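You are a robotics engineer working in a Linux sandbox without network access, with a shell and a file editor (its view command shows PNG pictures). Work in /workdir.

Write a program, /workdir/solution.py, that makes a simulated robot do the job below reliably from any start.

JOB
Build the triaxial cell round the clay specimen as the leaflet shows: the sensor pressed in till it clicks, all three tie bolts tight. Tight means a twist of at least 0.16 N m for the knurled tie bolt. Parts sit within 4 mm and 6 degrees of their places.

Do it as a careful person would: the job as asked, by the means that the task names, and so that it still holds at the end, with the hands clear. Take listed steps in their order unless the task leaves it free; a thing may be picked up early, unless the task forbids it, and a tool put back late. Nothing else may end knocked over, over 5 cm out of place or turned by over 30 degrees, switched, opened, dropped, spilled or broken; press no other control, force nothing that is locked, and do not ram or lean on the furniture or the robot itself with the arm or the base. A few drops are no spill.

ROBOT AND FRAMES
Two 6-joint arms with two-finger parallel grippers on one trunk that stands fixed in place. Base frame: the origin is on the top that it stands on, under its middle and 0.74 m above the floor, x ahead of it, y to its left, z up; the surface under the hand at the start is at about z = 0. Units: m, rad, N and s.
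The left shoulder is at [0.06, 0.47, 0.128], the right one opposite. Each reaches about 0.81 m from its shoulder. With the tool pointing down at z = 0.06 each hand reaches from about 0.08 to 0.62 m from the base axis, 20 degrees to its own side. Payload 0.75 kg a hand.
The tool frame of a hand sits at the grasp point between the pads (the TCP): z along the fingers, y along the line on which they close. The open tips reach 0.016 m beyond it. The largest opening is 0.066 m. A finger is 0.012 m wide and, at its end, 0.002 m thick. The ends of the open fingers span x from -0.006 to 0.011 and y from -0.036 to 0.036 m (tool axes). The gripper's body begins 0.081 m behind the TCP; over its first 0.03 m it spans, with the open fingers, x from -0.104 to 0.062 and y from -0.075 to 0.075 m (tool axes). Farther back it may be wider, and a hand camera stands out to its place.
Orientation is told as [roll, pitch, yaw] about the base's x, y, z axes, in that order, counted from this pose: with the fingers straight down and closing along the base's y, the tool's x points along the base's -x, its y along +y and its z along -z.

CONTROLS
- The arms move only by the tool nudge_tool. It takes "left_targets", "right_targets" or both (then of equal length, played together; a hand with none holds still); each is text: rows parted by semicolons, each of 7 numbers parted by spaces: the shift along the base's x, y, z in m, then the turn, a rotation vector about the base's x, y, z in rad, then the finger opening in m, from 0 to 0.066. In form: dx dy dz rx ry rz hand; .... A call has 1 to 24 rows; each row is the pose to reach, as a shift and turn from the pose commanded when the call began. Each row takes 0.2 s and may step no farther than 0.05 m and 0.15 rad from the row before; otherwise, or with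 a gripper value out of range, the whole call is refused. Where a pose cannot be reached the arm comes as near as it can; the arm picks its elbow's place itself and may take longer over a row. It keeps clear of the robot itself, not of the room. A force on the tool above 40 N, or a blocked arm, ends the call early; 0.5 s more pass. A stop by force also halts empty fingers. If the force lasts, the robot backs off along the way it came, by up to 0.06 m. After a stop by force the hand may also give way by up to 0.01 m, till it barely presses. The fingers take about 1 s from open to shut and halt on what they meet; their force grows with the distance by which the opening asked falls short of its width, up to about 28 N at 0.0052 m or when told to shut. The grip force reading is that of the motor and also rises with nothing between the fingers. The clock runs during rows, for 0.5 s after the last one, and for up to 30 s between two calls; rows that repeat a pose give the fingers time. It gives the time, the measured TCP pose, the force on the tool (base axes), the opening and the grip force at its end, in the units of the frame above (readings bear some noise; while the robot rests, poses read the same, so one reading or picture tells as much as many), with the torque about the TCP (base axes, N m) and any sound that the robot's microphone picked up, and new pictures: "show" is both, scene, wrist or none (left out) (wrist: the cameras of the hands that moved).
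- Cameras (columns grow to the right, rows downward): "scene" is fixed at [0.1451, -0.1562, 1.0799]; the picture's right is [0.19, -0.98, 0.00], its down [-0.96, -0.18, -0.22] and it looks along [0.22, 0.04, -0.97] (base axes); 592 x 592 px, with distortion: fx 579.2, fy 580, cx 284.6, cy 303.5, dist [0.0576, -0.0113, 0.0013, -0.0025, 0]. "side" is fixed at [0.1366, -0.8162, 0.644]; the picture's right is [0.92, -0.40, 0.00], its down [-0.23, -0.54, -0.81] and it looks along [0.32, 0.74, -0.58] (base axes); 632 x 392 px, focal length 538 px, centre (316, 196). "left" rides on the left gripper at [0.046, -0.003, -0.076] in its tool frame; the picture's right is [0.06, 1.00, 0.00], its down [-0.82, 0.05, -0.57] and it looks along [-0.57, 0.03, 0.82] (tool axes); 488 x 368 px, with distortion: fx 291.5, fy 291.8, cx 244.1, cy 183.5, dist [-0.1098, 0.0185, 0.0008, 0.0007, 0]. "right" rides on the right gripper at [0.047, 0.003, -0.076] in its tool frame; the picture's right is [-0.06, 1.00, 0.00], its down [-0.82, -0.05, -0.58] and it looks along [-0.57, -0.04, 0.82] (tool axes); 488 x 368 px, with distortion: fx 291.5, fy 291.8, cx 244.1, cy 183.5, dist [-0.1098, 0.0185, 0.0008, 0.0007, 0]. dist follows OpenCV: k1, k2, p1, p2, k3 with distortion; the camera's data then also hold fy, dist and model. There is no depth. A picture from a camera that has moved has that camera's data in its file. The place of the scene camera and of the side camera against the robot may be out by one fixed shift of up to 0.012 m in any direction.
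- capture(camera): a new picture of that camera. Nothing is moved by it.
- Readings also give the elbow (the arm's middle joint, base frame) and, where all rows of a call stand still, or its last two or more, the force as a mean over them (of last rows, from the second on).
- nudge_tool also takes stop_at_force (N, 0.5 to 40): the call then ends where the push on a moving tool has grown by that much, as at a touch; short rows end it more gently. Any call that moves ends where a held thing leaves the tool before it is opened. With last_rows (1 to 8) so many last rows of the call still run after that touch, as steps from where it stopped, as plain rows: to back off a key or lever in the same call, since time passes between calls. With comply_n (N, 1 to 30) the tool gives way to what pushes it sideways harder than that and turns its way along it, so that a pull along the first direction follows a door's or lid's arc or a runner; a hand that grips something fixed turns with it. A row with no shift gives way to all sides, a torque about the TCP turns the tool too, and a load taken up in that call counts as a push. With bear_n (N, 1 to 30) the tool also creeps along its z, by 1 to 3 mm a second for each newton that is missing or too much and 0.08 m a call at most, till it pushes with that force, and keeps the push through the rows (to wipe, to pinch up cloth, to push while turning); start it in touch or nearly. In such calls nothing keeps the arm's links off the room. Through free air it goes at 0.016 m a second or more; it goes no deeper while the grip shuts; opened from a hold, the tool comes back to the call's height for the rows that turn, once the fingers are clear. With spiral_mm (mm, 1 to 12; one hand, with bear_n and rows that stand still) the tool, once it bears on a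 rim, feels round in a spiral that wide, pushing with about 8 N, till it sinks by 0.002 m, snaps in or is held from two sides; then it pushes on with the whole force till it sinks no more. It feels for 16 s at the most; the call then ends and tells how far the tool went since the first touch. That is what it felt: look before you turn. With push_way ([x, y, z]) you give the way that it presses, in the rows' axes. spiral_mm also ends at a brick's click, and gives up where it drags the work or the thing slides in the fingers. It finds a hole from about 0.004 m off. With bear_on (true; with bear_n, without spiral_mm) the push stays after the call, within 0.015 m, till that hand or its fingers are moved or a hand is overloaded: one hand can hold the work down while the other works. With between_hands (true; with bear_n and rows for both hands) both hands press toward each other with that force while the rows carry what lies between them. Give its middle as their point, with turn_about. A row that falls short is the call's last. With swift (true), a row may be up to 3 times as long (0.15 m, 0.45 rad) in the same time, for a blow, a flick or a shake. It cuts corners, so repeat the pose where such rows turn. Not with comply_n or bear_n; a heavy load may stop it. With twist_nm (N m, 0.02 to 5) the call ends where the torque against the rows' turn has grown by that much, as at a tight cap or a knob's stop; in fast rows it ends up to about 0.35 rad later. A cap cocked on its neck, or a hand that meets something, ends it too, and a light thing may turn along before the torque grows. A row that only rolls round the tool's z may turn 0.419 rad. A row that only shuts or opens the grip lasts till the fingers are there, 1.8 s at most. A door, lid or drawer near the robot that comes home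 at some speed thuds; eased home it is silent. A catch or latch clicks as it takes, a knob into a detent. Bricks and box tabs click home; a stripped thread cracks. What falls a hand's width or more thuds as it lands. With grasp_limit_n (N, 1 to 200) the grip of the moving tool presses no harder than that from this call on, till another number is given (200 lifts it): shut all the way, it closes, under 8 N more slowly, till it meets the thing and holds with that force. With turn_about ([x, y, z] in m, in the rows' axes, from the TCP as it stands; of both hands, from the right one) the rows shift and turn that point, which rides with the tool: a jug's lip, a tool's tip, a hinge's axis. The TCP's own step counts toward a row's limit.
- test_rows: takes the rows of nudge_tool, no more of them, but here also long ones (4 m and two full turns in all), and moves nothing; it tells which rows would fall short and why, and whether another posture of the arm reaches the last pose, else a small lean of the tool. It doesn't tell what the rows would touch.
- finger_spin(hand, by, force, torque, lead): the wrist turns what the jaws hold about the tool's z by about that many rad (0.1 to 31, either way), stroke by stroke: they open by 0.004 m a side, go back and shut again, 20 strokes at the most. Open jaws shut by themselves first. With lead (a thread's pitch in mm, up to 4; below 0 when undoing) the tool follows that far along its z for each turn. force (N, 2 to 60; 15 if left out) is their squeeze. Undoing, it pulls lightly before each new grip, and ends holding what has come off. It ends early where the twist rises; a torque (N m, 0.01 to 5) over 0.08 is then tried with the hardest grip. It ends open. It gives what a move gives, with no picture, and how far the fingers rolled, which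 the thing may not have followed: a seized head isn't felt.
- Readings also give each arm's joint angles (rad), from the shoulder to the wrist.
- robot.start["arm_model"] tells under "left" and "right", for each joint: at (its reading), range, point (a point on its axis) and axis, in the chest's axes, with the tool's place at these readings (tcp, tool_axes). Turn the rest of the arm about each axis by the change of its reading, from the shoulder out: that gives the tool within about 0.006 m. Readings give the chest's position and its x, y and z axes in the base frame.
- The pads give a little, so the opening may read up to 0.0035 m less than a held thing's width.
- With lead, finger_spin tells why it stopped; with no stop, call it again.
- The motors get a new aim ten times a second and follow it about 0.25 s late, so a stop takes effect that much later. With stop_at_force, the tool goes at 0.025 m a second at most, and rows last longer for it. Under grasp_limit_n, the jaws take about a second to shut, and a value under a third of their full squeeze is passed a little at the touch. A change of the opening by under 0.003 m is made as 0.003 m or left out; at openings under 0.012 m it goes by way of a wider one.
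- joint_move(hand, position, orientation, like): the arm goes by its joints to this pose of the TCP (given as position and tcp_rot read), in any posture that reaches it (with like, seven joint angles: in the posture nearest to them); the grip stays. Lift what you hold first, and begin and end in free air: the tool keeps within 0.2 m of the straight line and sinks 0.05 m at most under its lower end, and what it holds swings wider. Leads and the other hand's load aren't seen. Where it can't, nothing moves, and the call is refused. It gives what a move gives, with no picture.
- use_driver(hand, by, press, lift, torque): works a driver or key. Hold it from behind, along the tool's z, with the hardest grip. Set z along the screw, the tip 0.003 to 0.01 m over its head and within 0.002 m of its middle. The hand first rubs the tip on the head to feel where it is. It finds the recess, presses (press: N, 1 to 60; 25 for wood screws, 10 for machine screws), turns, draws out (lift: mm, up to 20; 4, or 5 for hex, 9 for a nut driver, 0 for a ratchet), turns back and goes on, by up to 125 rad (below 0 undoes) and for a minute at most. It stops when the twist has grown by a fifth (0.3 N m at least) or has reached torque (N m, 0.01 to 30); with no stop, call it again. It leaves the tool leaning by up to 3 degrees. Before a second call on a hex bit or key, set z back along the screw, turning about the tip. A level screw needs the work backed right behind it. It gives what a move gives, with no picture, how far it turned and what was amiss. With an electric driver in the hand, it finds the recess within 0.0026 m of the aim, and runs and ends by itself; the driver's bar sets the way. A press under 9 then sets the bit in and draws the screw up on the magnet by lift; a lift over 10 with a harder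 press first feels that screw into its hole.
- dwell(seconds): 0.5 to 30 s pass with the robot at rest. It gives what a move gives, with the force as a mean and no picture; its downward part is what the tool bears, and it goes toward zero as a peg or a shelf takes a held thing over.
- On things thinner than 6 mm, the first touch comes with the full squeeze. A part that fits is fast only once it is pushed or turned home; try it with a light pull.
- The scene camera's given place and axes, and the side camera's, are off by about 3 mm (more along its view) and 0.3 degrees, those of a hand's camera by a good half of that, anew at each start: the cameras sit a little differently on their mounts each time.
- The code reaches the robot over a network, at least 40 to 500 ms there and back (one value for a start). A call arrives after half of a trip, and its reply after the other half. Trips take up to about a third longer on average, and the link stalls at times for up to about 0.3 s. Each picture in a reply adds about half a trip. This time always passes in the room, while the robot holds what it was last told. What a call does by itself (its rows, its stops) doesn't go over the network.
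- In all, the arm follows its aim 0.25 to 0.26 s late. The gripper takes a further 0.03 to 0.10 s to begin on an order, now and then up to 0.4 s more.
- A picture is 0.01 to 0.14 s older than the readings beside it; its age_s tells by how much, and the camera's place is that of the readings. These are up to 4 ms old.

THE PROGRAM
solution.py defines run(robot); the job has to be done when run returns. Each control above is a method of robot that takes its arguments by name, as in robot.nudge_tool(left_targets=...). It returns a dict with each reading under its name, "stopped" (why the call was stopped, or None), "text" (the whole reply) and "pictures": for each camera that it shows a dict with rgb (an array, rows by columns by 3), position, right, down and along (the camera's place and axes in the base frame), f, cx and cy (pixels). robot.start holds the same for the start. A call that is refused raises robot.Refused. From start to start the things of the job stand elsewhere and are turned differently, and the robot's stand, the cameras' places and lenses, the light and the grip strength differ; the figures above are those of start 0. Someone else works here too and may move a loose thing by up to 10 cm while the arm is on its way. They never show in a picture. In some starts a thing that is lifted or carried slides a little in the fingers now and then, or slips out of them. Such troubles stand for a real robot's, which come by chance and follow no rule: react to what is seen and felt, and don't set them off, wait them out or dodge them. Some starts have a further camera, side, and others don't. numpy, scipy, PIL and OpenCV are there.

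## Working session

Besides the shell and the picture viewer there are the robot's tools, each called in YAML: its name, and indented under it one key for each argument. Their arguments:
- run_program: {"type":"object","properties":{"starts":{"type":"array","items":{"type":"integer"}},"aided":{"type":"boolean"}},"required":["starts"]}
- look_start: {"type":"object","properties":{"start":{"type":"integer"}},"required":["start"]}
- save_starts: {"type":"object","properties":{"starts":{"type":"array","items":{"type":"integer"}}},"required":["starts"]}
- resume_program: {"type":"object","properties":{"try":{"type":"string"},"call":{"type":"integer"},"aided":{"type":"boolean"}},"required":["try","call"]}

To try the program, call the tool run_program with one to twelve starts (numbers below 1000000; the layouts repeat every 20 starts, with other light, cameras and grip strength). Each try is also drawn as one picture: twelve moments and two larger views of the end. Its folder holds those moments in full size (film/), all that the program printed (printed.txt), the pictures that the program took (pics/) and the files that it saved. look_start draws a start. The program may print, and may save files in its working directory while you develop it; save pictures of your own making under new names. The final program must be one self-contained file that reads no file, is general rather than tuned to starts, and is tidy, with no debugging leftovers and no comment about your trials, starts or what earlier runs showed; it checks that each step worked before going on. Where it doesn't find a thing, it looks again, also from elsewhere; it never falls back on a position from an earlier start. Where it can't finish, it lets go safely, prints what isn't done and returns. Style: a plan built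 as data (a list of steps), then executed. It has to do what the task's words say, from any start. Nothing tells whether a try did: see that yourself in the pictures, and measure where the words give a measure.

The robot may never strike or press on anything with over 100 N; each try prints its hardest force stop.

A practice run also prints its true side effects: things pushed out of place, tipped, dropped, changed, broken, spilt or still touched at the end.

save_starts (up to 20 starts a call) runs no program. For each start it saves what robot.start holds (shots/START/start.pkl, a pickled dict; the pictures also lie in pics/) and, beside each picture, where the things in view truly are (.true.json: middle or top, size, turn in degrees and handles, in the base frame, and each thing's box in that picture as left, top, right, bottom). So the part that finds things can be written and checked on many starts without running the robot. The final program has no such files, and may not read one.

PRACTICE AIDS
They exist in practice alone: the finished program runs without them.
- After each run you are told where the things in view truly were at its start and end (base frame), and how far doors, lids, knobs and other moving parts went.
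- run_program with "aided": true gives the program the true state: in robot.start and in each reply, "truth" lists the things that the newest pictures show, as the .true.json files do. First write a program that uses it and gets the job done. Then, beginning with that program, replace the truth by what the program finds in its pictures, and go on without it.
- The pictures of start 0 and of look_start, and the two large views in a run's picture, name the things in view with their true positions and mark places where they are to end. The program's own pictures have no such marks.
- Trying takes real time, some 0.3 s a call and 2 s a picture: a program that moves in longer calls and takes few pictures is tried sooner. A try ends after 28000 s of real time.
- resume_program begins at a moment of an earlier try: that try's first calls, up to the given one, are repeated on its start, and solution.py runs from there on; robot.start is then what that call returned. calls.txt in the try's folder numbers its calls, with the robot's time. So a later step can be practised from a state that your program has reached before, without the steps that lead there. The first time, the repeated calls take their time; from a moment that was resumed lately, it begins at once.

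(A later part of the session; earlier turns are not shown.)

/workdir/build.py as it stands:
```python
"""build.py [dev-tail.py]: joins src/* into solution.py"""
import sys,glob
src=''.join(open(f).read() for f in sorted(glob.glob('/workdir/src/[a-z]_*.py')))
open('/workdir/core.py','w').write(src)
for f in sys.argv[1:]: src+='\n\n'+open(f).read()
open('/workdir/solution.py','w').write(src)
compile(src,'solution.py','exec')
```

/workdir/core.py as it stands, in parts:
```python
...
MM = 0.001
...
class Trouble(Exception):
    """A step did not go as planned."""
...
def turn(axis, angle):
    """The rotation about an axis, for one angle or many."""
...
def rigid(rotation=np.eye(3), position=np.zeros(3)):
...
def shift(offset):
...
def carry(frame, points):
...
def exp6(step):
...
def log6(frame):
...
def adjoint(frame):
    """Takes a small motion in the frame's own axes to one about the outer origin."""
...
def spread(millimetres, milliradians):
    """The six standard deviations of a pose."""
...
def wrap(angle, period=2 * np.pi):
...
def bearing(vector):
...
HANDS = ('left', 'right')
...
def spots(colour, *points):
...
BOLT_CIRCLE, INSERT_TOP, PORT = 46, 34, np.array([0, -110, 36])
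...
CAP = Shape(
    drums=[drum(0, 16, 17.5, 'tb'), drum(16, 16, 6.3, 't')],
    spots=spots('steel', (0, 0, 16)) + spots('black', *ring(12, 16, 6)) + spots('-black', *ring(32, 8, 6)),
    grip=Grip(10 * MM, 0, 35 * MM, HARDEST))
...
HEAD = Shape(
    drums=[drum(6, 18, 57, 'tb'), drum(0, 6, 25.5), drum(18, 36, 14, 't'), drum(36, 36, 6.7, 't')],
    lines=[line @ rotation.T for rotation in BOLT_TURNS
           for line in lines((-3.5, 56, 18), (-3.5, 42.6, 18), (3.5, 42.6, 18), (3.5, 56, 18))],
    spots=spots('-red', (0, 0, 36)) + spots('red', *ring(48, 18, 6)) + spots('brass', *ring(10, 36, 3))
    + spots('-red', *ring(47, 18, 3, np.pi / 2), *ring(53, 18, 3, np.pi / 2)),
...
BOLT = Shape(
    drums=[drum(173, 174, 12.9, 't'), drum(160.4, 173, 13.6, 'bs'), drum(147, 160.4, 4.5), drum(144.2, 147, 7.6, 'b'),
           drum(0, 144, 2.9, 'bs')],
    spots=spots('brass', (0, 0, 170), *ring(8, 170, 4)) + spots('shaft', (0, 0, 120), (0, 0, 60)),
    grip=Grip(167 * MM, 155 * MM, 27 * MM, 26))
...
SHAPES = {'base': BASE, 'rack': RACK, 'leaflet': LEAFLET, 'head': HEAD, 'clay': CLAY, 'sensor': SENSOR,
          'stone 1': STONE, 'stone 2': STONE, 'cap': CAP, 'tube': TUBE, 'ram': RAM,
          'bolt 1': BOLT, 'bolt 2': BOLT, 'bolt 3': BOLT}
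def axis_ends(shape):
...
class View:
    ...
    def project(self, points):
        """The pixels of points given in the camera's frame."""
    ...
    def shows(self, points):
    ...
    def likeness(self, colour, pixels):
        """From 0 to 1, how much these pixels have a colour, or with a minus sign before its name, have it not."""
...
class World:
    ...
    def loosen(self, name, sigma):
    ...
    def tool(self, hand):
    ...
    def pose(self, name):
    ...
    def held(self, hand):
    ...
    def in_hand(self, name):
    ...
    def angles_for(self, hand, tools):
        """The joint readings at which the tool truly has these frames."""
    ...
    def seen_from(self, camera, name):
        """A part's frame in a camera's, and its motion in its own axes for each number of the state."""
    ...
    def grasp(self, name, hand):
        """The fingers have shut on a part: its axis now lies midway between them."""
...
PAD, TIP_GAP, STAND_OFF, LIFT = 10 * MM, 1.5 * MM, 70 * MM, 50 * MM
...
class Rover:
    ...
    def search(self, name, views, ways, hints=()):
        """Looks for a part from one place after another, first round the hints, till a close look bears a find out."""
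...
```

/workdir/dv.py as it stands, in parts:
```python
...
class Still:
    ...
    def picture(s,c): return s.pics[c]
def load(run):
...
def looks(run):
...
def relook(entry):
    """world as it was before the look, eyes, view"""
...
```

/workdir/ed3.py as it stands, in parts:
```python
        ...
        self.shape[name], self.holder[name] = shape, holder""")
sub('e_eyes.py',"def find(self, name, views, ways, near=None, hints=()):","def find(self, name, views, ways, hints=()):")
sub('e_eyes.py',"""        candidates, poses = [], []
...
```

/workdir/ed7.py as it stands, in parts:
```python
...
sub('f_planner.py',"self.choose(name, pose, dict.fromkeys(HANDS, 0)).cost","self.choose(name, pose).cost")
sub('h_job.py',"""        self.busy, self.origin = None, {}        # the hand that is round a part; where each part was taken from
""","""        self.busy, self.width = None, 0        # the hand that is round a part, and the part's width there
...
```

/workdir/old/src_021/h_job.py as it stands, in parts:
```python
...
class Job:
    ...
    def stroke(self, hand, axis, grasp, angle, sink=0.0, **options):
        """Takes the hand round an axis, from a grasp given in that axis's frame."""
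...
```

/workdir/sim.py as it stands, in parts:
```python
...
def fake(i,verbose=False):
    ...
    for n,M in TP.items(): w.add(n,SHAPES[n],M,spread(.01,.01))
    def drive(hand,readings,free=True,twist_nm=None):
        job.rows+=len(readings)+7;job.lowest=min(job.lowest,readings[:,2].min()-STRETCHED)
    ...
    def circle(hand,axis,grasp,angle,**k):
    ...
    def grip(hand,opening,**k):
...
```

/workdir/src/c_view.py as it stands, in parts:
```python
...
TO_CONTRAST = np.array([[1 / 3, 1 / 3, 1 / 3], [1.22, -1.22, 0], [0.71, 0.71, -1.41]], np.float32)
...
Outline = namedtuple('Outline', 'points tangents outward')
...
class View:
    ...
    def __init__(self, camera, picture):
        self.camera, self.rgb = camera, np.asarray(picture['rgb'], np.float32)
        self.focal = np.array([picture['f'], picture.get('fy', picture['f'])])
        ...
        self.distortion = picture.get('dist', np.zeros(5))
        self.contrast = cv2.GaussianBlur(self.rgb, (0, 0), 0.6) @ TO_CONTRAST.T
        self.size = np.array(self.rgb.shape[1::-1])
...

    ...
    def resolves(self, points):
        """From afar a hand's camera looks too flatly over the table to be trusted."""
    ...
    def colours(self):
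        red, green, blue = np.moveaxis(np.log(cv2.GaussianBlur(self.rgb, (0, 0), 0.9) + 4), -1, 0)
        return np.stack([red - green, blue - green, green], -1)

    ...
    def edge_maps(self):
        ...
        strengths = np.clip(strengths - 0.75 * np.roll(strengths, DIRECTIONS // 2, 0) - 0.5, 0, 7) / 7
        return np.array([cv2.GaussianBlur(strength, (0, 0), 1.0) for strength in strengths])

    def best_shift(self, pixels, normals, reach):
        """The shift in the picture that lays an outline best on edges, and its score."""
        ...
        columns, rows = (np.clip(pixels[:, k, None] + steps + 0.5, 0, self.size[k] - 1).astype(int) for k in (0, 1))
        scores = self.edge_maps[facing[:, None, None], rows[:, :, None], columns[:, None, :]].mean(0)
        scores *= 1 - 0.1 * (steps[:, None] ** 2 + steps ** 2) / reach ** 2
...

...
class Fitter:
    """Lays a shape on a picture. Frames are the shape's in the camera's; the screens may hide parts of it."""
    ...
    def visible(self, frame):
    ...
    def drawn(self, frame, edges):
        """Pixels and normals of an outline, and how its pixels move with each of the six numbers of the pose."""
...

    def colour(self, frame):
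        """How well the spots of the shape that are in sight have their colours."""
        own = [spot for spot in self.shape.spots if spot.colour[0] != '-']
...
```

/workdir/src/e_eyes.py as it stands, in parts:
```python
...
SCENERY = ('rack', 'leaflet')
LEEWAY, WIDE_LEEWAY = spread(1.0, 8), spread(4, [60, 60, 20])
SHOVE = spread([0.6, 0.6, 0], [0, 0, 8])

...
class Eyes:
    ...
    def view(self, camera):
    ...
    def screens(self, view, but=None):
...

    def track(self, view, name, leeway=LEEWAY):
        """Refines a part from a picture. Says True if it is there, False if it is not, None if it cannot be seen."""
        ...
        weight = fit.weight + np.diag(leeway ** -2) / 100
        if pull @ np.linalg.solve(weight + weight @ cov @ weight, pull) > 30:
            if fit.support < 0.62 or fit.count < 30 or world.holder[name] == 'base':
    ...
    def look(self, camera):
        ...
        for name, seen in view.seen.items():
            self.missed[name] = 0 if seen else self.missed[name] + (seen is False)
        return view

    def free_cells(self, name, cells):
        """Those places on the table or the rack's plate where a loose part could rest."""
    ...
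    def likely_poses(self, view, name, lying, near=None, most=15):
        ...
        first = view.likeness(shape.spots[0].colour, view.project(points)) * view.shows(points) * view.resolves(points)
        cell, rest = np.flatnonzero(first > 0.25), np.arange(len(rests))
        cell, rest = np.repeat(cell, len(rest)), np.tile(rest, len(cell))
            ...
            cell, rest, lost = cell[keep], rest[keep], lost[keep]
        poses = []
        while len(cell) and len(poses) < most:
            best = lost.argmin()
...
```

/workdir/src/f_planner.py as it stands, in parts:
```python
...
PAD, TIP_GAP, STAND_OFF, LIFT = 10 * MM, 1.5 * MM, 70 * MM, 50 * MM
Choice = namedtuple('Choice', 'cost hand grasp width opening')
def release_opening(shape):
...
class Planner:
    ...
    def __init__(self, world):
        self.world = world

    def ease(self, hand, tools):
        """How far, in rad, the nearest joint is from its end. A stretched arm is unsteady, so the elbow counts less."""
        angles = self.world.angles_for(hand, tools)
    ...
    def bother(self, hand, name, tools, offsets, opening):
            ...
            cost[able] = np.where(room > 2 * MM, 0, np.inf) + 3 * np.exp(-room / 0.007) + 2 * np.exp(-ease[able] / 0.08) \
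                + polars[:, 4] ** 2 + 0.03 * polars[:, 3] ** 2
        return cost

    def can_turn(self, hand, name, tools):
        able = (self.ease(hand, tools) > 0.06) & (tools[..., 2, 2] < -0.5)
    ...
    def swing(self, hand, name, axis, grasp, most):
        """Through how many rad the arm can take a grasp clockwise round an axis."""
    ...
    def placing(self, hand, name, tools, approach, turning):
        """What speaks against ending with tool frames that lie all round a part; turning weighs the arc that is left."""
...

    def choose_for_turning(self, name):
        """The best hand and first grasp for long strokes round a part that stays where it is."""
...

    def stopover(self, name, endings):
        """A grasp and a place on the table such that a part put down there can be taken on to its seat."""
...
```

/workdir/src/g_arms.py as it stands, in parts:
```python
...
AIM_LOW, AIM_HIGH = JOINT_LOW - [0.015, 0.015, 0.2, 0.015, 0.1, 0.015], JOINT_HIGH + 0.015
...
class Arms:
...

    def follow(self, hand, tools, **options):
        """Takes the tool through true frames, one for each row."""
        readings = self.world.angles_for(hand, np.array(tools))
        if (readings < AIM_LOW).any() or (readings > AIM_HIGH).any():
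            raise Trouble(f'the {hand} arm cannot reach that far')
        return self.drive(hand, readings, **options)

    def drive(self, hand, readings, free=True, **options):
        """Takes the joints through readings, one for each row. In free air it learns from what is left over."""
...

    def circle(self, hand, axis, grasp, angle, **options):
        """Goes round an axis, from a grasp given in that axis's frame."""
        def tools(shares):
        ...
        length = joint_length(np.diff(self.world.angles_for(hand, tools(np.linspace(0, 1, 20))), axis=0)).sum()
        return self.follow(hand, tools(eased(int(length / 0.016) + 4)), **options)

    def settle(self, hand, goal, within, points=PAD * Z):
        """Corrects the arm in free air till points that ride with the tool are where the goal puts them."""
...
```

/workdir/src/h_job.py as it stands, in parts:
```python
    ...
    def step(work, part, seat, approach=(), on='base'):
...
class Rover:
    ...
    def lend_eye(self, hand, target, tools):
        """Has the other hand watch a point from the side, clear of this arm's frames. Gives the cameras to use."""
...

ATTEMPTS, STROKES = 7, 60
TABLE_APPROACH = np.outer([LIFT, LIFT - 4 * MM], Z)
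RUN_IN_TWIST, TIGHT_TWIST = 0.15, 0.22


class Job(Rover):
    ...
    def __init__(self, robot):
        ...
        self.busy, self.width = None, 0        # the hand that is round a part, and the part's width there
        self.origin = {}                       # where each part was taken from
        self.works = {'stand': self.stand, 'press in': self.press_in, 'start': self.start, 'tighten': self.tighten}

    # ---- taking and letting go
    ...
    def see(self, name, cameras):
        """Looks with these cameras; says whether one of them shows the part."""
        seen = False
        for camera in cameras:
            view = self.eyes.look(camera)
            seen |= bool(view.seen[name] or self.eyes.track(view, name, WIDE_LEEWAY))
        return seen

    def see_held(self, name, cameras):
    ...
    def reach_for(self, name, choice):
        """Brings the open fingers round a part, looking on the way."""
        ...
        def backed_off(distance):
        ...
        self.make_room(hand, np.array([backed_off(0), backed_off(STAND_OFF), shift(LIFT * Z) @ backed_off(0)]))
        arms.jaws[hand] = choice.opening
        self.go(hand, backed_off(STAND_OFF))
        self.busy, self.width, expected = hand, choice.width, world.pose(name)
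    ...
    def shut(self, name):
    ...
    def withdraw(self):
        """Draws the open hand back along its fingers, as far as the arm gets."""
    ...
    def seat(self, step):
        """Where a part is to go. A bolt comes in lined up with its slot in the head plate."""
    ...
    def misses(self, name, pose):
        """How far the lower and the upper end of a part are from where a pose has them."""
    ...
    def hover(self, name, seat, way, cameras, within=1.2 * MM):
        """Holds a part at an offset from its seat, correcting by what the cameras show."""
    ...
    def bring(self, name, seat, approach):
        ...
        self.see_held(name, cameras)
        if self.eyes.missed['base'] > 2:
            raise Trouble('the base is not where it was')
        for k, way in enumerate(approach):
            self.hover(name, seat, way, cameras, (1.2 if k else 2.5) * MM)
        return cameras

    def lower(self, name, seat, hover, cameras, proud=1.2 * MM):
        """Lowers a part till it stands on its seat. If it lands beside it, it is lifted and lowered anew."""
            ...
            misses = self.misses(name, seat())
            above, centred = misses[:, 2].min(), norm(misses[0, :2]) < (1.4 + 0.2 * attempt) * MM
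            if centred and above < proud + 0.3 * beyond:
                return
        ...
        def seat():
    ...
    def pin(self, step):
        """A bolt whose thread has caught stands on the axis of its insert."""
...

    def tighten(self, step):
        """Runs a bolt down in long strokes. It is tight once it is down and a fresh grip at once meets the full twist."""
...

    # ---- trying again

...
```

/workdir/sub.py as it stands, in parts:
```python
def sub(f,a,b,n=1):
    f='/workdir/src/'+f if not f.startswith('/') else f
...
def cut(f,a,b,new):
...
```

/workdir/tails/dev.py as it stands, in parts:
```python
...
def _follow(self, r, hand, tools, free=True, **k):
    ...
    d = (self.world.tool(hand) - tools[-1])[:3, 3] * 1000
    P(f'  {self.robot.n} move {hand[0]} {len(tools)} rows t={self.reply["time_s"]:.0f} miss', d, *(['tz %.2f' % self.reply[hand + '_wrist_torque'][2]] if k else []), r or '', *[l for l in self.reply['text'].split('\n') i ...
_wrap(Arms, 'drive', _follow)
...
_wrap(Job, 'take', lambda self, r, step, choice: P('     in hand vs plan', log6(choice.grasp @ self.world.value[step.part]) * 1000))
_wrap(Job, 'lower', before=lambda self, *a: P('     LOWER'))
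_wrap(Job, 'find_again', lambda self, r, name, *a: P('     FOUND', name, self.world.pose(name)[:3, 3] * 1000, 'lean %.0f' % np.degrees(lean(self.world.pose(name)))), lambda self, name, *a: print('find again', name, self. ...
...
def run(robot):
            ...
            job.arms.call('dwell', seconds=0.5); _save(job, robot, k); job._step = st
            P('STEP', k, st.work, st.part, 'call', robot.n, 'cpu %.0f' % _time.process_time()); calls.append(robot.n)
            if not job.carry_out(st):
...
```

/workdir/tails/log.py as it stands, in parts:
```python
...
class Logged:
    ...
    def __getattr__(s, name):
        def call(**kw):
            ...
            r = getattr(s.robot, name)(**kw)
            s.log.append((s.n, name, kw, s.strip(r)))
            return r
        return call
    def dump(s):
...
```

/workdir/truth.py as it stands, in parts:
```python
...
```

```bash
cd /workdir; cat > t8.py <<'E'
from dv import *
import sys,re
run=sys.argv[1];txt=open(f'runs/{run}/dev.txt').read()
K={n:st for n,cam,seen,fr,st in pickle.load(open(f'runs/{run}/looks.pkl','rb'))}
L={n:r for n,name,kw,r in pickle.load(open(f'runs/{run}/log.pkl','rb'))}
def base(n): return pickle.loads(K[n])['value']['base']
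for blk in re.split(r'(?=STEP )',txt):
    if 'tighten' not in blk[:30]: continue
    print(blk.split('\n')[0], re.findall(r'TAKE.*',blk)[:1])
    cum=0;out=[];B0=None
    for k,s in enumerate(re.split(r'(?=  \d+ grip [lr] 0 )',blk)[1:int(sys.argv[2])]):
        c=re.findall(r'circle (-?[\d.]+)',s);lk=re.findall(r'(\d+) look',s);mv=re.search(r'(\d+) move (.).*miss \[(.*)\] tz',s)
        if len(c)<2 or not lk: continue
        cum+=float(c[1]);B=base(int(lk[-1]));B0=B if B0 is None else B0;d=log6(inv(B0)@B)*1000
        if k%3==0 or 33<cum<50: out.append('%.0f:(%.0f %.0f %.1f°)m%.0f'%(cum,d[0],d[1],d[5]*.0573,norm(np.array(mv[3].split(),float))))
    print(' '.join(out))
E
for s in 106 111 113 100 102; do python3 t8.py 022_start$s 30; done | head -c 7000
```

```text
STEP 10 tighten bolt 1 call 440 cpu 106 ['TAKE bolt 1 left cost 3.7 o41 [41.2 45. ]']
2:(0 0 0.0°)m1 7:(-0 0 -0.1°)m1 13:(-0 0 -0.2°)m1 18:(-0 0 -0.0°)m1 23:(-0 0 -0.1°)m2 29:(-0 0 -0.1°)m1 34:(-0 0 -0.2°)m1 36:(-0 0 -0.2°)m1 38:(-0 0 -0.2°)m2 38:(-0 0 -0.2°)m10 39:(-0 0 -0.3°)m1 39:(-0 0 -0.2°)m10 39:(-0 0 -0.1°)m1
STEP 11 tighten bolt 2 call 693 cpu 117 ['TAKE bolt 2 right cost 3.2 o41 [44.5 37.5]']
2:(-0 -0 -0.0°)m3 8:(-0 -0 0.1°)m2 13:(0 -1 0.2°)m2 19:(0 -1 0.3°)m1 25:(-0 -0 0.2°)m1 31:(-0 -1 -0.1°)m2 35:(-0 -0 -0.0°)m1 37:(-0 -0 -0.0°)m1 39:(-0 -0 0.0°)m2 39:(-0 -0 -0.1°)m10 40:(-0 -0 -0.0°)m1 42:(0 -0 -0.1°)m2 43:(0 -0 0.0°)m2 45:(0 -0 -0.1°)m2 47:(0 -0 0.1°)m1 48:(0 -0 -0.0°)m9 48:(-0 -0 -0.0°)m1
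STEP 12 tighten bolt 3 call 2477 cpu 195 ['TAKE bolt 3 right cost 4.5 o41 [38.7 45. ]']
2:(-0 0 -0.0°)m2 6:(-0 -0 -0.0°)m2 11:(-0 -0 -0.1°)m1 15:(-0 -0 0.0°)m0 19:(0 -0 0.1°)m1 24:(-0 -0 0.1°)m1 28:(-0 -0 0.1°)m1 33:(-0 0 0.2°)m1 34:(-0 0 0.2°)m1 36:(-0 -0 0.1°)m1 36:(0 0 0.2°)m9 37:(0 0 0.4°)m1 38:(-0 0 0.3°)m0 40:(-0 0 0.2°)m2 41:(-0 0 0.3°)m1
STEP 10 tighten bolt 1 call 547 cpu 104 ['TAKE bolt 1 right cost 2.4 o41 [56.  22.5]']
3:(0 0 -0.0°)m1 11:(0 -0 -0.0°)m1 15:(0 -0 -0.1°)m1 18:(0 -0 0.1°)m1 27:(0 -1 0.0°)m1 35:(0 -1 0.0°)m2 38:(0 -1 0.0°)m3 38:(0 -1 0.1°)m7 39:(0 -1 0.1°)m2 42:(0 -1 -0.0°)m3 44:(0 -1 0.0°)m2 47:(0 -1 0.0°)m2 53:(0 -1 0.0°)m8 59:(0 -1 -0.1°)m1
STEP 11 tighten bolt 2 call 1088 cpu 127 ['TAKE bolt 2 right cost 1.7 o41 [46.6  7.5]']
4:(0 0 -0.0°)m1 15:(1 -0 -0.3°)m1 19:(1 -0 -0.4°)m0 24:(1 -0 -0.4°)m3 35:(1 -0 -0.3°)m0 39:(1 -0 -0.4°)m2 42:(-0 -2 0.1°)m7 46:(-2 -4 3.1°)m2 54:(-4 -7 6.5°)m3 62:(-19 -28 -0.8°)m6 73:(-42 -32 1.0°)m13 81:(-42 -32 0.9°)m3
STEP 10 tighten bolt 1 call 472 cpu 100 ['TAKE bolt 1 right cost 2.6 o41 [61.2 37.6]']
3:(-0 0 0.0°)m2 6:(-0 0 -0.1°)m1 14:(-0 0 -0.1°)m1 22:(-0 0 -0.1°)m1 30:(-0 0 -0.1°)m1 35:(-0 0 -0.1°)m0 38:(-0 0 -0.1°)m2 38:(-0 0 -0.1°)m12 39:(-0 0 -0.1°)m1 41:(-0 0 -0.1°)m2 41:(-0 0 -0.2°)m11 42:(-0 0 -0.2°)m1 42:(-0 0 -0.1°)m12 43:(-0 0 -0.2°)m1 45:(-0 0 -0.1°)m2 48:(-0 0 -0.2°)m2 56:(-0 0 -0.2°)m1
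STEP 11 tighten bolt 2 call 945 cpu 124 ['TAKE bolt 2 right cost 2.3 o41 [51.9 37.6]']
2:(0 0 -0.0°)m2 7:(0 0 -0.0°)m11 13:(0 0 0.1°)m0 20:(0 0 0.0°)m2 23:(0 0 0.0°)m1 31:(0 -0 -0.0°)m2 33:(0 0 0.1°)m1 36:(0 -0 -0.0°)m1 37:(-0 -0 0.1°)m8 37:(0 0 0.0°)m3
STEP 12 tighten bolt 3 call 1144 cpu 134 ['TAKE bolt 3 right cost 1.2 o41 [154.9 -15.1]']
6:(0 -0 0.0°)m1 17:(0 -0 0.2°)m2 29:(0 -0 0.2°)m1 35:(0 -0 0.3°)m1 39:(0 -0 0.2°)m2 39:(0 -0 0.2°)m3 45:(1 1 -0.1°)m6 47:(3 1 -2.0°)m15 52:(4 0 -3.9°)m1 62:(3 -0 -3.8°)m2 72:(4 -1 -4.1°)m1 82:(4 -1 -3.8°)m2 95:(7 -1 -7.9°)m1 97:(8 -1 -8.4°)m1
STEP 10 tighten bolt 1 call 433 cpu 74 ['TAKE bolt 1 right cost 2.0 o41 [49.2 14.9]']
3:(0 0 -0.0°)m1 11:(0 -0 -0.0°)m1 20:(0 0 0.0°)m1 29:(-0 0 0.0°)m1 34:(0 0 0.0°)m1 37:(-0 0 -0.3°)m7 40:(-0 0 -0.4°)m1 43:(-0 0 -0.5°)m7 46:(-0 0 -0.5°)m1 49:(-0 0 -0.5°)m1 55:(-0 0 -0.5°)m1 63:(-0 1 -0.9°)m8 72:(-1 1 -1.2°)m7 81:(-1 2 -2.4°)m7
STEP 10 tighten bolt 1 call 448 cpu 76 ['TAKE bolt 1 right cost 3.8 o41 [49.1 45. ]']
2:(0 -0 -0.0°)m1 8:(1 -0 0.3°)m1 13:(1 -0 0.4°)m1 15:(1 -1 0.2°)m1 17:(1 -1 0.4°)m1 19:(1 -1 0.4°)m1 21:(1 -1 0.4°)m2 23:(1 -1 0.4°)m1 25:(1 -1 0.4°)m1 27:(1 -1 0.4°)m1
```

```bash
cd /workdir; cp -r src old/src_022; python3 - <<'E'
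from sub import *
# ---- view: memory, slots
sub('c_view.py',"self.camera, self.rgb = camera, np.asarray(picture['rgb'], np.float32)","self.camera, self.rgb = camera, np.array(picture['rgb'], np.uint8)")
sub('c_view.py',"self.contrast = cv2.GaussianBlur(self.rgb, (0, 0), 0.6) @ TO_CONTRAST.T","self.contrast = cv2.GaussianBlur(np.float32(self.rgb), (0, 0), 0.6) @ TO_CONTRAST.T")
sub('c_view.py',"np.log(cv2.GaussianBlur(self.rgb, (0, 0), 0.9) + 4)","np.log(cv2.GaussianBlur(np.float32(self.rgb), (0, 0), 0.9) + 4)")
sub('c_view.py',"return np.array([cv2.GaussianBlur(strength, (0, 0), 1.0) for strength in strengths])","return np.uint8([255 * cv2.GaussianBlur(strength, (0, 0), 1.0) for strength in strengths])")
sub('c_view.py',"columns[:, None, :]].mean(0)","columns[:, None, :]].mean(0) / 255")
sub('c_view.py',"""    def colour(self, frame):
""",'''    def better_turn(self, frame):
        """For a round shape with slots, the turn about its axis that lays them clearly better on edges, or else 0."""
        edges = self.visible(frame)
        slots = Outline(*(array[~edges.outward.any(1)] for array in edges))

        def score(angle):
            return self.view.best_shift(*self.drawn(frame @ rigid(turn(Z, angle)), slots)[:2], 1)[0]

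        if len(slots.points) < 20 or score(0) > 0.5:
            return 0
        best = max(np.arange(-0.25, 0.25, 0.01), key=score)
        return best if score(best) > max(score(0) + 0.2, 0.5) else 0

    def colour(self, frame):
''')
# ---- eyes
sub('e_eyes.py',"LEEWAY, WIDE_LEEWAY = spread(1.0, 8), spread(4, [60, 60, 20])","LEEWAY, SLIDE = np.diag(spread(1.0, 8) ** 2), np.diag(spread([4, 0, 4], [0, 70, 0]) ** 2)")
cut('e_eyes.py',"    def track(self, view, name, leeway=LEEWAY):","        if pull @ np.linalg.solve",'''    def best_fit(self, view, name, guess, cov):
        """Fits a part near a guess. A held one may have slid between the pads, and a slotted one may have turned."""
        world = self.world
        fitter = Fitter(view, world.shape[name], self.screens(view, name))
        fit = fitter.fit(guess, cov + LEEWAY)
        if fit and fit.support < 0.8 and world.in_hand(name):
            pads = adjoint(inv(world.value[name]) @ shift(PAD * Z))
            slid = fitter.fit(guess, cov + LEEWAY + pads @ SLIDE @ pads.T)
            if slid and slid.count > 40 and slid.support > max(fit.support + 0.2, 0.62):
                fit = slid
        angle = fit and world.shape[name] is HEAD and fitter.better_turn(fit.frame)
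        return fitter.fit(fit.frame @ rigid(turn(Z, angle)), cov + LEEWAY) if angle else fit

    def track(self, view, name):
        """Refines a part from a picture. Says True if it is there, False if it is not, None if it cannot be told."""
        world = self.world
        guess, slope = world.seen_from(view.camera, name)
        cov = slope @ world.cov @ slope.T
        fit = view.resolves(guess[:3, 3]) and self.best_fit(view, name, guess, cov)
        if not fit:
            return None
        if fit.support < (0.5 if fit.colour > 0.15 or world.holder[name] else 0.7):
            return False
        if fit.colour < 0.15 and fit.count < 60:
            return None
        pull = fit.weight @ log6(inv(guess) @ fit.frame) + fit.pull
        weight = fit.weight + inv(LEEWAY) / 100
''')
E
grep -n "if pull @" -A12 src/e_eyes.py; grep -n "PAD" src/*.py | head
```

```text
101:        if pull @ np.linalg.solve(weight + weight @ cov @ weight, pull) > 30:
102-            if fit.support < 0.62 or fit.count < 30 or world.holder[name] == 'base':
103-                return False
104-            if name == 'base' and view.camera in HANDS:
105-                world.loosen((view.camera, 'slack'), 2 * SLACK)
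106-                world.loosen(name, SHOVE)
107-            else:
108-                world.loosen(name, np.abs(log6(inv(guess) @ fit.frame)))
109-        self.take_in(view, name, fit)
110-        return True
111-
112-    def look(self, camera):
113-        """A picture, and for each known part whether it was seen in its place."""
src/e_eyes.py:80:            pads = adjoint(inv(world.value[name]) @ shift(PAD * Z))
src/f_planner.py:8:PAD, TIP_GAP, STAND_OFF, LIFT = 10 * MM, 1.5 * MM, 70 * MM, 50 * MM
src/f_planner.py:140:        return rigid(attitude(spins, tilts[:, None]), heights[..., None, None] * Z) @ shift(-PAD * Z)
src/g_arms.py:146:    def settle(self, hand, goal, within, points=PAD * Z):
```

```bash
cd /workdir; python3 - <<'E'
from sub import *
sub('e_eyes.py',"A held one may have slid between the pads, and a slotted one may have turned.","A held one may have slid between the pads.")
sub('e_eyes.py',"""                fit = slid
        angle = fit and world.shape[name] is HEAD and fitter.better_turn(fit.frame)
        return fitter.fit(fit.frame @ rigid(turn(Z, angle)), cov + LEEWAY) if angle else fit
""","""                return slid
        return fit
""")
sub('e_eyes.py',"""    def look(self, camera):
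""",'''    def check_slots(self, view):
        """The rim of the head plate fits however it is turned, so its slots are searched for by themselves."""
        world = self.world
        angle = Fitter(view, HEAD, self.screens(view, 'head')).better_turn(world.seen_from(view.camera, 'head')[0])
        if angle:
            world.value['head'] = world.value['head'] @ rigid(turn(Z, angle))
            world.loosen('head', spread(0, [0, 0, 15]))
            self.track(view, 'head')

    def look(self, camera):
''')
sub('e_eyes.py',"""(seen is False)
        return view""","""(seen is False)
        if view.seen.get('head') and camera in HANDS:
            self.check_slots(view)
        return view""")
sub('e_eyes.py',"SHOVE = spread","PAD = 10 * MM       # from the tool's origin to the middle of the pads\nSHOVE = spread")
sub('f_planner.py',"PAD, TIP_GAP, STAND_OFF, LIFT = 10 * MM, 1.5 * MM,","TIP_GAP, STAND_OFF, LIFT = 1.5 * MM,")
cut('e_eyes.py',"        cell, rest = np.flatnonzero(first > 0.25)","        poses = []\n        while","""        likely, kept = np.flatnonzero(first > 0.25), []
        for batch in np.array_split(likely, len(likely) * len(rests) // 100000 + 1):
            cell, rest = np.repeat(batch, len(rests)), np.tile(np.arange(len(rests)), len(batch))
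            lost = 1 - first[cell]
            for k, spot in enumerate(shape.spots[1:], 1):
                points = carry(inward, cells[cell] + offsets[rest, k])
                lost = lost + np.where(view.shows(points), 1 - view.likeness(spot.colour, view.project(points)), 0.5)
                keep = lost < 0.55 * k + 1
                cell, rest, lost = cell[keep], rest[keep], lost[keep]
            keep = np.argsort(lost)[:5000]
            kept.append((cell[keep], rest[keep], lost[keep]))
        cell, rest, lost = map(np.concatenate, zip(*kept))
""")
sub('h_job.py','''        seen = False
        for camera in cameras:
            view = self.eyes.look(camera)
            seen |= bool(view.seen[name] or self.eyes.track(view, name, WIDE_LEEWAY))
        return seen
''','''        return any([self.eyes.look(camera).seen[name] for camera in cameras])
''')
E
python3 build.py; cat > t6.py <<'E'
from dv import *
import sys
rng=np.random.default_rng(0)
for run in sys.argv[1:]:
    K=looks(run);res={};tr=[];hs=[]
    for n in K:
        if n>640: break
        cam=K[n][0]
        if cam=='scene': continue
        d=pickle.loads(K[n][3]);held=[k for k,h in d['holder'].items() if h in HANDS]
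        w,e,v=relook(K[n])
        if K[n][1].get('head'):
            fr=K[n][2]['head'];F=Fitter(v,HEAD,e.screens(v,'head'));a=F.better_turn(fr);b=F.better_turn(fr@rigid(turn(Z,0.08)))
            hs.append((a,b))
            if a: tr.append((n,round(a,2)))
        if not held: continue
        name=held[0];g,sl=w.seen_from(cam,name);cov=sl@w.cov@sl.T
        a=Fitter(v,SHAPES[name],e.screens(v,name)).fit(g,cov+LEEWAY);b=e.best_fit(v,name,g,cov)
        if a and b.support!=a.support: print('  slid?',run,n,name,cam==d['holder'][name],'%.2f %.2f'%(a.support,b.support),log6(inv(g)@b.frame)*1000)
        if cam==d['holder'][name] and n%2:
            good=K[n][2][name];s=rng.normal(size=6)*spread([3.5,0,3.5],[0,60,0]);P_=shift(PAD*Z)
            w.value[name]=P_@exp6(s)@inv(P_)@w.value[name];ends=axis_ends(SHAPES[name])
            er=lambda:norm(carry(w.seen_from(cam,name)[0],ends)-carry(good,ends),axis=1).max()*1000
            e0=er();r=e.track(v,name);e1=er();w.loosen(name,spread(.2,[4,4,1]));e.track(v,name);w.loosen(name,spread(.2,[4,4,1]));r=e.track(v,name)
            res.setdefault(name.split()[0],[]).append((e0,er(),r))
    hs=np.array(hs);print(run,'turns',tr[:12],len(tr),'of',len(hs),'recovered',(np.abs(hs[:,1]+.08)<.025).sum(),'wrong',((hs[:,1]!=0)&(np.abs(hs[:,1]+.08)>.025)).sum())
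    for k,x in res.items(): print('   ',k,' '.join('%.0f>%.0f%s'%(a,b,'' if r else str(r)[0]) for a,b,r in x))
E
(python3 t6.py 022_start114 022_start102 > v/o1 & python3 t6.py 022_start111 022_start109 > v/o2; wait); cat v/o1 v/o2 | head -c 6000
```

```text
  slid? 022_start114 401 bolt 2 True 0.43 0.72 [ 12.   -7.5   0.3 -47.6 -72.7   0.6]
  slid? 022_start114 406 bolt 2 True 0.47 0.68 [ 13.2  -7.9   0.2 -50.8 -81.6   0.7]
  slid? 022_start114 411 bolt 2 True 0.43 0.67 [ 13.2  -7.9  -0.  -50.8 -83.    0.7]
  slid? 022_start114 428 bolt 2 True 0.47 0.69 [  33.3  -18.5    4.6 -112.2 -200.8    0. ]
  slid? 022_start114 462 bolt 2 True 0.60 0.95 [  22.4  -13.9    5.5  -62.6 -113.5    1.7]
  slid? 022_start114 465 bolt 2 True 0.62 0.96 [  21.6  -13.     5.8  -57.3 -102.     1.6]
  slid? 022_start114 468 bolt 2 True 0.53 0.93 [ 21.5 -12.8   6.1 -54.5 -98.2   1.5]
  slid? 022_start114 471 bolt 2 True 0.55 0.90 [ 21.1 -12.8   6.3 -55.5 -91.7   1.8]
  slid? 022_start114 478 bolt 2 True 0.55 0.93 [ 21.1 -12.5   6.3 -51.4 -90.7   1.3]
  slid? 022_start114 487 bolt 2 True 0.61 0.93 [ 20.9 -12.4   6.4 -49.9 -88.7   1.1]
  slid? 022_start114 490 bolt 2 True 0.59 0.93 [ 21.1 -12.2   6.4 -47.5 -90.5   0.8]
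  slid? 022_start114 493 bolt 2 True 0.58 0.93 [ 20.9 -11.8   6.4 -44.3 -89.2   0.5]
  slid? 022_start114 496 bolt 2 True 0.62 0.98 [ 20.8 -12.1   6.5 -47.1 -86.8   0.9]
  slid? 022_start114 499 bolt 2 True 0.56 0.95 [ 20.8 -11.8   6.4 -44.3 -88.9   0.5]
  slid? 022_start114 502 bolt 2 True 0.60 0.97 [ 20.7 -11.9   6.3 -44.9 -88.8   0.5]
  slid? 022_start114 509 bolt 2 True 0.52 0.93 [ 20.4 -12.1   6.3 -46.7 -84.5   0.8]
  slid? 022_start114 512 bolt 2 True 0.53 0.93 [ 20.5 -11.9   6.4 -44.  -84.7   0.5]
  slid? 022_start114 519 bolt 2 True 0.61 0.96 [ 20.1 -11.6   6.2 -41.8 -83.2   0.2]
  slid? 022_start114 522 bolt 2 True 0.50 0.96 [ 19.9 -11.7   6.2 -44.3 -82.8   0.5]
  slid? 022_start114 529 bolt 2 True 0.53 0.96 [ 20.3 -11.8   6.2 -42.8 -84.5   0.2]
  slid? 022_start114 538 bolt 2 True 0.63 0.94 [ 18.6 -11.4   4.9 -39.5 -77.1  -0. ]
  slid? 022_start114 542 bolt 2 False 0.57 0.86 [ 13.   -7.7   3.2 -32.8 -60.3  -0. ]
022_start114 turns [(271, np.float64(0.09)), (272, np.float64(0.09)), (275, np.float64(0.09)), (276, np.float64(0.1)), (293, np.float64(0.09)), (296, np.float64(0.08)), (299, np.float64(0.08)), (302, np.float64(0.08))] 8 of 40 recovered 11 wrong 0
    sensor 2>3 5>5 11>6
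    stone 1>0 4>1 3>3N 6>2 5>1 6>1
    clay 7>0 9>1
    cap 6>1 7>4
    tube 3>2 9>7 2>3 7>7F
    head 4>0 8>0 6>0
    bolt 3>1 15>17 15>1 9>2 8>5 3>2 8>6 6>3 15>20 18>18 8>8F 22>21F 9>15 18>18F 3>3F 3>3F 4>4F 9>9F 12>26 36>26 22>26 2>25 6>25 14>24 14>7 10>24 12>16 13>3 6>3 16>0 7>4 4>1 7>7F 15>15F 4>4F
022_start102 turns [] 0 of 130 recovered 22 wrong 0
    sensor 3>0 6>0 5>1
    stone 8>0 6>3 6>1 3>2 3>1 6>1 7>1
    clay 8>1 5>3 7>2
    cap 2>1 3>0
    tube 8>2 8>8
    head 4>0 3>0
    bolt 10>2 6>1 15>0 13>0 9>1 38>2 5>3 12>1 5>2
  slid? 022_start111 324 tube True 0.75 0.97 [ -9.7   0.4  -2.9  -1.7 114.2   0.4]
022_start111 turns [] 0 of 98 recovered 23 wrong 0
    sensor 3>3 5>3
    stone 9>1 1>0 4>3 4>0 4>4 6>6 7>1 6>1 6>1 1>0 5>1 2>1
    clay 5>0 8>1
    cap 5>0 3>0 8>0 5>0
    tube 2>2 11>9 11>10 9>12
    head 7>0 3>0
    bolt 8>1 7>3 15>2 17>15 6>6 22>22 9>10 18>17 3>3 3>1 3>1 8>0
  slid? 022_start109 245 tube False 0.57 0.82 [ -2.1   0.7 -13.1  27.1 -17.2  -0.5]
  slid? 022_start109 255 tube False 0.57 0.78 [  0.6   0.1 -11.9 -12.9 -30.6  -0.5]
  slid? 022_start109 273 tube False 0.30 0.62 [-10.4   0.6  -5.7   6.1   6.9   0.5]
022_start109 turns [] 0 of 9 recovered 3 wrong 0
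    sensor 5>2 11>0 7>2
    stone 2>0 5>0
    clay 6>0 4>0
    cap 10>0 5>0
    tube 11>12 7>6 10>13 10>3 2>6 7>6
```

```bash
cd /workdir; python3 - <<'E'
from sub import *
sub('e_eyes.py',"if fit and fit.support < 0.8 and world.in_hand(name):","if fit and fit.support < 0.7 and world.in_hand(name):")
# planner: tried grasps
sub('f_planner.py',"""        self.world = world

    def ease""","""        self.world = world
        self.tried = {hand: [] for hand in HANDS}       # a second attempt is better made with another grasp

    def ease""")
sub('f_planner.py',"""                + polars[:, 4] ** 2 + 0.03 * polars[:, 3] ** 2
""","""                + polars[:, 4] ** 2 + 0.03 * polars[:, 3] ** 2
            for tried in self.tried[hand]:
                cost[able] += 3 * np.exp(-(((tools[able] - tried) * [1.4, 1.4, 1.4, 30]) ** 2).sum((1, 2)))
""")
cut('f_planner.py',"    def choose_for_turning(self, name):","    def stopover(",'''    def choose_for_turning(self, name, seat):
        """The best hand and first grasp for strokes round a part while it sinks to its seat, and their arc."""
        shape, poses = self.world.shape[name], (self.world.pose(name), seat)
        grasps = self.grasps(name, seat)[0]
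        costs = np.array([np.maximum(*(self.placing(hand, name, pose @ grasps, [], 4) for pose in poses)) for hand in HANDS])
        if costs.min() == np.inf:
            raise Trouble(f'no hand can turn the {name}')
        side, tilt, spin = np.unravel_index(costs.argmin(), costs.shape)
        choice = Choice(costs.min(), HANDS[side], grasps[tilt, spin], shape.grip.width, release_opening(shape))
        return choice, min(self.swing(choice.hand, name, pose, choice.grasp, 6) for pose in poses)

''')
# arms
cut('g_arms.py',"    def follow(self, hand, tools, **options):","    def drive(",'''    def follow(self, hand, tools, **options):
        """Takes the tool through true frames, one for each row, as far as the arm reaches."""
        readings = self.world.angles_for(hand, np.array(tools))
        count = np.cumprod(((readings > AIM_LOW) & (readings < AIM_HIGH)).all(1)).sum()
        stopped = self.drive(hand, readings[:count], **options) if count else None
        return stopped or ('out of reach' if count < len(tools) else None)

''')
sub('g_arms.py','''    def circle(self, hand, axis, grasp, angle, **options):
        """Goes round an axis, from a grasp given in that axis's frame."""''','''    def circle(self, hand, axis, grasp, angle, step=0.016, **options):
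        """Goes round an axis, from a grasp given in that axis's frame."""''')
sub('g_arms.py',"int(length / 0.016) + 4","int(length / step) + 4")
# job
sub('h_job.py',"ATTEMPTS, STROKES = 7, 60\n","ATTEMPTS = 6\n")
sub('h_job.py',"RUN_IN_TWIST, TIGHT_TWIST = 0.15, 0.22\n","""THREAD_LEAD = 1 * MM / (2 * np.pi)
FREE_TURN, MOST_TURN = 33, 62       # rad: a started bolt runs freely at least that far, and is down long before that
SHORT_STROKE, PROOF_TURN = 1.3, 3.8
""")
sub('h_job.py',"""        self.origin = {}                       # where each part was taken from
""","""        self.origin = {}                       # where each part was taken from
        self.turned = Counter()                # how far each bolt has been turned
""")
sub('h_job.py',"""        arms.jaws[hand] = choice.opening
""","""        self.planner.tried[hand].append(backed_off(0))
        arms.jaws[hand] = choice.opening
""")
cut('h_job.py',"    def tighten(self, step):","    # ---- trying again",'''    def stroke(self, name, grasp, angle):
        """Grips a bolt, turns it, lets go and swings back. Gives the angle that the hand went through."""
        world, arms, hand = self.world, self.arms, self.busy
        arms.settle(hand, world.pose(name) @ grasp, 1.2 * MM)
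        self.shut(name)
        axis = world.pose(name)
        arms.circle(hand, axis, grasp, -angle, free=False)
        arms.grip(hand, release_opening(BOLT))
        made = angle / 2 - wrap(bearing((inv(axis) @ world.tool(hand))[:3, 1]) - bearing(grasp[:3, 1]) + angle / 2)
        arms.circle(hand, axis, rigid(turn(Z, -made)) @ grasp, made, 0.021)
        world.loosen(name, spread([0, 0, 0.2 + 0.15 * made], 0))
        world.loosen('base', SHOVE)
        return made

    def tighten(self, step):
        """Runs a bolt down in long strokes and ends with short ones, since long slipping would drag the base.

        It is tight once it is down and sinks no more: the fingers then slip, which takes about twice the twist asked.
        """
        name, world, history = step.part, self.world, []
        self.pin(step)
        choice, arc = self.planner.choose_for_turning(name, self.seat(step))
        tools = world.pose(name) @ rigid(turn(Z, np.linspace(-arc, 0, 10))) @ choice.grasp
        cameras = self.lend_eye(choice.hand, carry(world.pose(name), BOLT.grip.floor * Z)[0], tools)
        self.reach_for(name, choice)
        while self.turned[name] < MOST_TURN:
            angle = min(arc, max(FREE_TURN - self.turned[name], SHORT_STROKE))
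            made = self.stroke(name, choice.grasp, angle)
            self.turned[name] += made
            if made < 0.15 or not self.see(name, cameras):
                raise Trouble(f'the {name} cannot be followed on its way down')
            height = self.misses(name, self.seat(step))[0, 2]
            history.append((self.turned[name], height))
            earlier = [before for turned, before in history if turned < self.turned[name] - PROOF_TURN]
            if earlier and earlier[-1] - height < 0.35 * THREAD_LEAD * PROOF_TURN and height < 3.5 * MM:
                return self.withdraw()
        raise Trouble(f'the {name} does not get tight')

''')
sub('h_job.py',"""            above, centred = misses[:, 2].min(), norm(misses[0, :2]) < (1.4 + 0.2 * attempt) * MM
""","""            above, twisted = misses[:, 2].min(), abs(log6(inv(seat()) @ self.world.pose(name))[5])
            centred = max(norm(misses[0, :2]), twisted * BOLT_CIRCLE * MM) < (1.4 + 0.2 * attempt) * MM
""")
sub('h_job.py',"""        if self.eyes.missed['base'] > 2:
            raise Trouble('the base is not where it was')
        for k, way in enumerate(approach):
            self.hover(name, seat, way, cameras, (1.2 if k else 2.5) * MM)
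""","""        for k, way in enumerate(approach):
            if self.eyes.missed['base'] > 2:
                raise Trouble('the base is not where it was')
            self.hover(name, seat, way, cameras, (1.2 if k else 2.5) * MM)
""")
sub('/workdir/tails/log.py',"            s.log.append((s.n, name, kw, s.strip(r)))\n","            s.log.append((s.n, name, kw, s.strip(r)))\n            if r.get('time_s', 0) > CFG.get('cap', 3300): raise RuntimeError('TIME CAP')\n")
sub('/workdir/tails/dev.py',"_wrap(Job, 'lower'","_wrap(Planner, 'choose_for_turning', lambda self, r, *a: P('     ARC %.2f' % r[1]))\n_wrap(Job, 'lower'")
sub('/workdir/tails/dev.py',"if k else []","if k.get('free') is False or not free else []")
sub('/workdir/tails/dev.py',"'cpu %.0f' % _time.process_time())","'cpu %.0f' % _time.process_time(), 'mem', __import__('resource').getrusage(0).ru_maxrss // 1024)")
E
cat sim.py
```

```text
"""offline kinematic run of the whole plan: sim.py layouts..."""
from dv import *
import sys,types
def fake(i,verbose=False):
    st=pickle.load(open(f'shots/{i}/start.pkl','rb'));job=Job(types.SimpleNamespace(start=st));w,arms=job.world,job.arms
    TP=true_poses(truth(i));job.miss=[n for n in SHAPES if n not in TP];job.out=[];job.rows=0;job.lowest=9
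    for n,M in TP.items(): w.add(n,SHAPES[n],M,spread(.01,.01))
    def drive(hand,readings,free=True,twist_nm=None):
        job.rows+=len(readings)+7;job.lowest=min(job.lowest,readings[:,2].min()-STRETCHED)
        if arms.jaws[hand]: w.opening[hand]=arms.jaws[hand]
        if twist_nm:
            job.rows+=int(38/max(job.arc,.3)*(2*len(readings)+50))*(twist_nm<.2)
            w.value[job.step.part]=job.step.seat;w.angles[hand]=readings[-1];return 'torque'
        if job.step.work=='start' and job.pull: job.pull=False;return
        w.angles[hand]=readings[-1]
    arms.drive=drive;job.pull=False
    c=arms.circle
    def circle(hand,axis,grasp,angle,**k):
        if angle<0 and k.get('twist_nm',0)<.2: job.out.append('arc%.1f'%-angle);job.arc=-angle
        r=c(hand,axis,grasp,angle,**k);job.pull=angle<0 and job.step.work=='start';return r
    arms.circle=circle
    def grip(hand,opening,**k):
        arms.jaws[hand]=opening;w.opening[hand]=opening or job.width
    arms.grip=grip
    def push(hand,f,p): arms.heard='snap'
    arms.push=push
    job.eyes.look=lambda cam:types.SimpleNamespace(seen={n:True for n in SHAPES})
    r=job.reach_for
    def reach(name,choice):
        job.out.append('%s%.1f/o%.0f/t%.0f'%(choice.hand[0].upper(),choice.cost,(choice.opening)*1000,np.degrees(to_polar(choice.hand,w.pose(name)@choice.grasp)[4])));r(name,choice)
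    job.reach_for=reach
    l=job.lend_eye
    def lend(*a):
        r=l(*a)
        if len(r)<2: job.out.append('NOEYE')
        return r
    job.lend_eye=lend
    rt=job.planner.route
    def route(hand,goal,margin=WAY_MARGIN):
        if margin<WAY_MARGIN: job.out.append('NARROW')
        return rt(hand,goal,margin)
    job.planner.route=route
    return job
if __name__=='__main__':
  for i in map(int,sys.argv[1:]):
    job=fake(i);t=time.time();job.step=plan()[0]
    for h in HANDS: job.park(h)
    for s in plan()[:int(os.environ.get('N',99))]:
        job.step=s;job.out.append('|'+s.part[:2])
        if s.part in job.miss:
            job.world.add(s.part,SHAPES[s.part],(job.world.value['head'] if s.on=='head' else np.eye(4))@s.seat,spread(.01,.01),'base');job.out.append('?');continue
        try: job.works[s.work](s)
        except Trouble as e:
            job.out.append('TROUBLE '+str(e));break
    else:
        for h in HANDS: job.park(h)
    print(i,'cpu%.0f rows%.0fs bend%.2f'%(time.time()-t,job.rows*.2,job.lowest),' '.join(job.out),flush=True)
```

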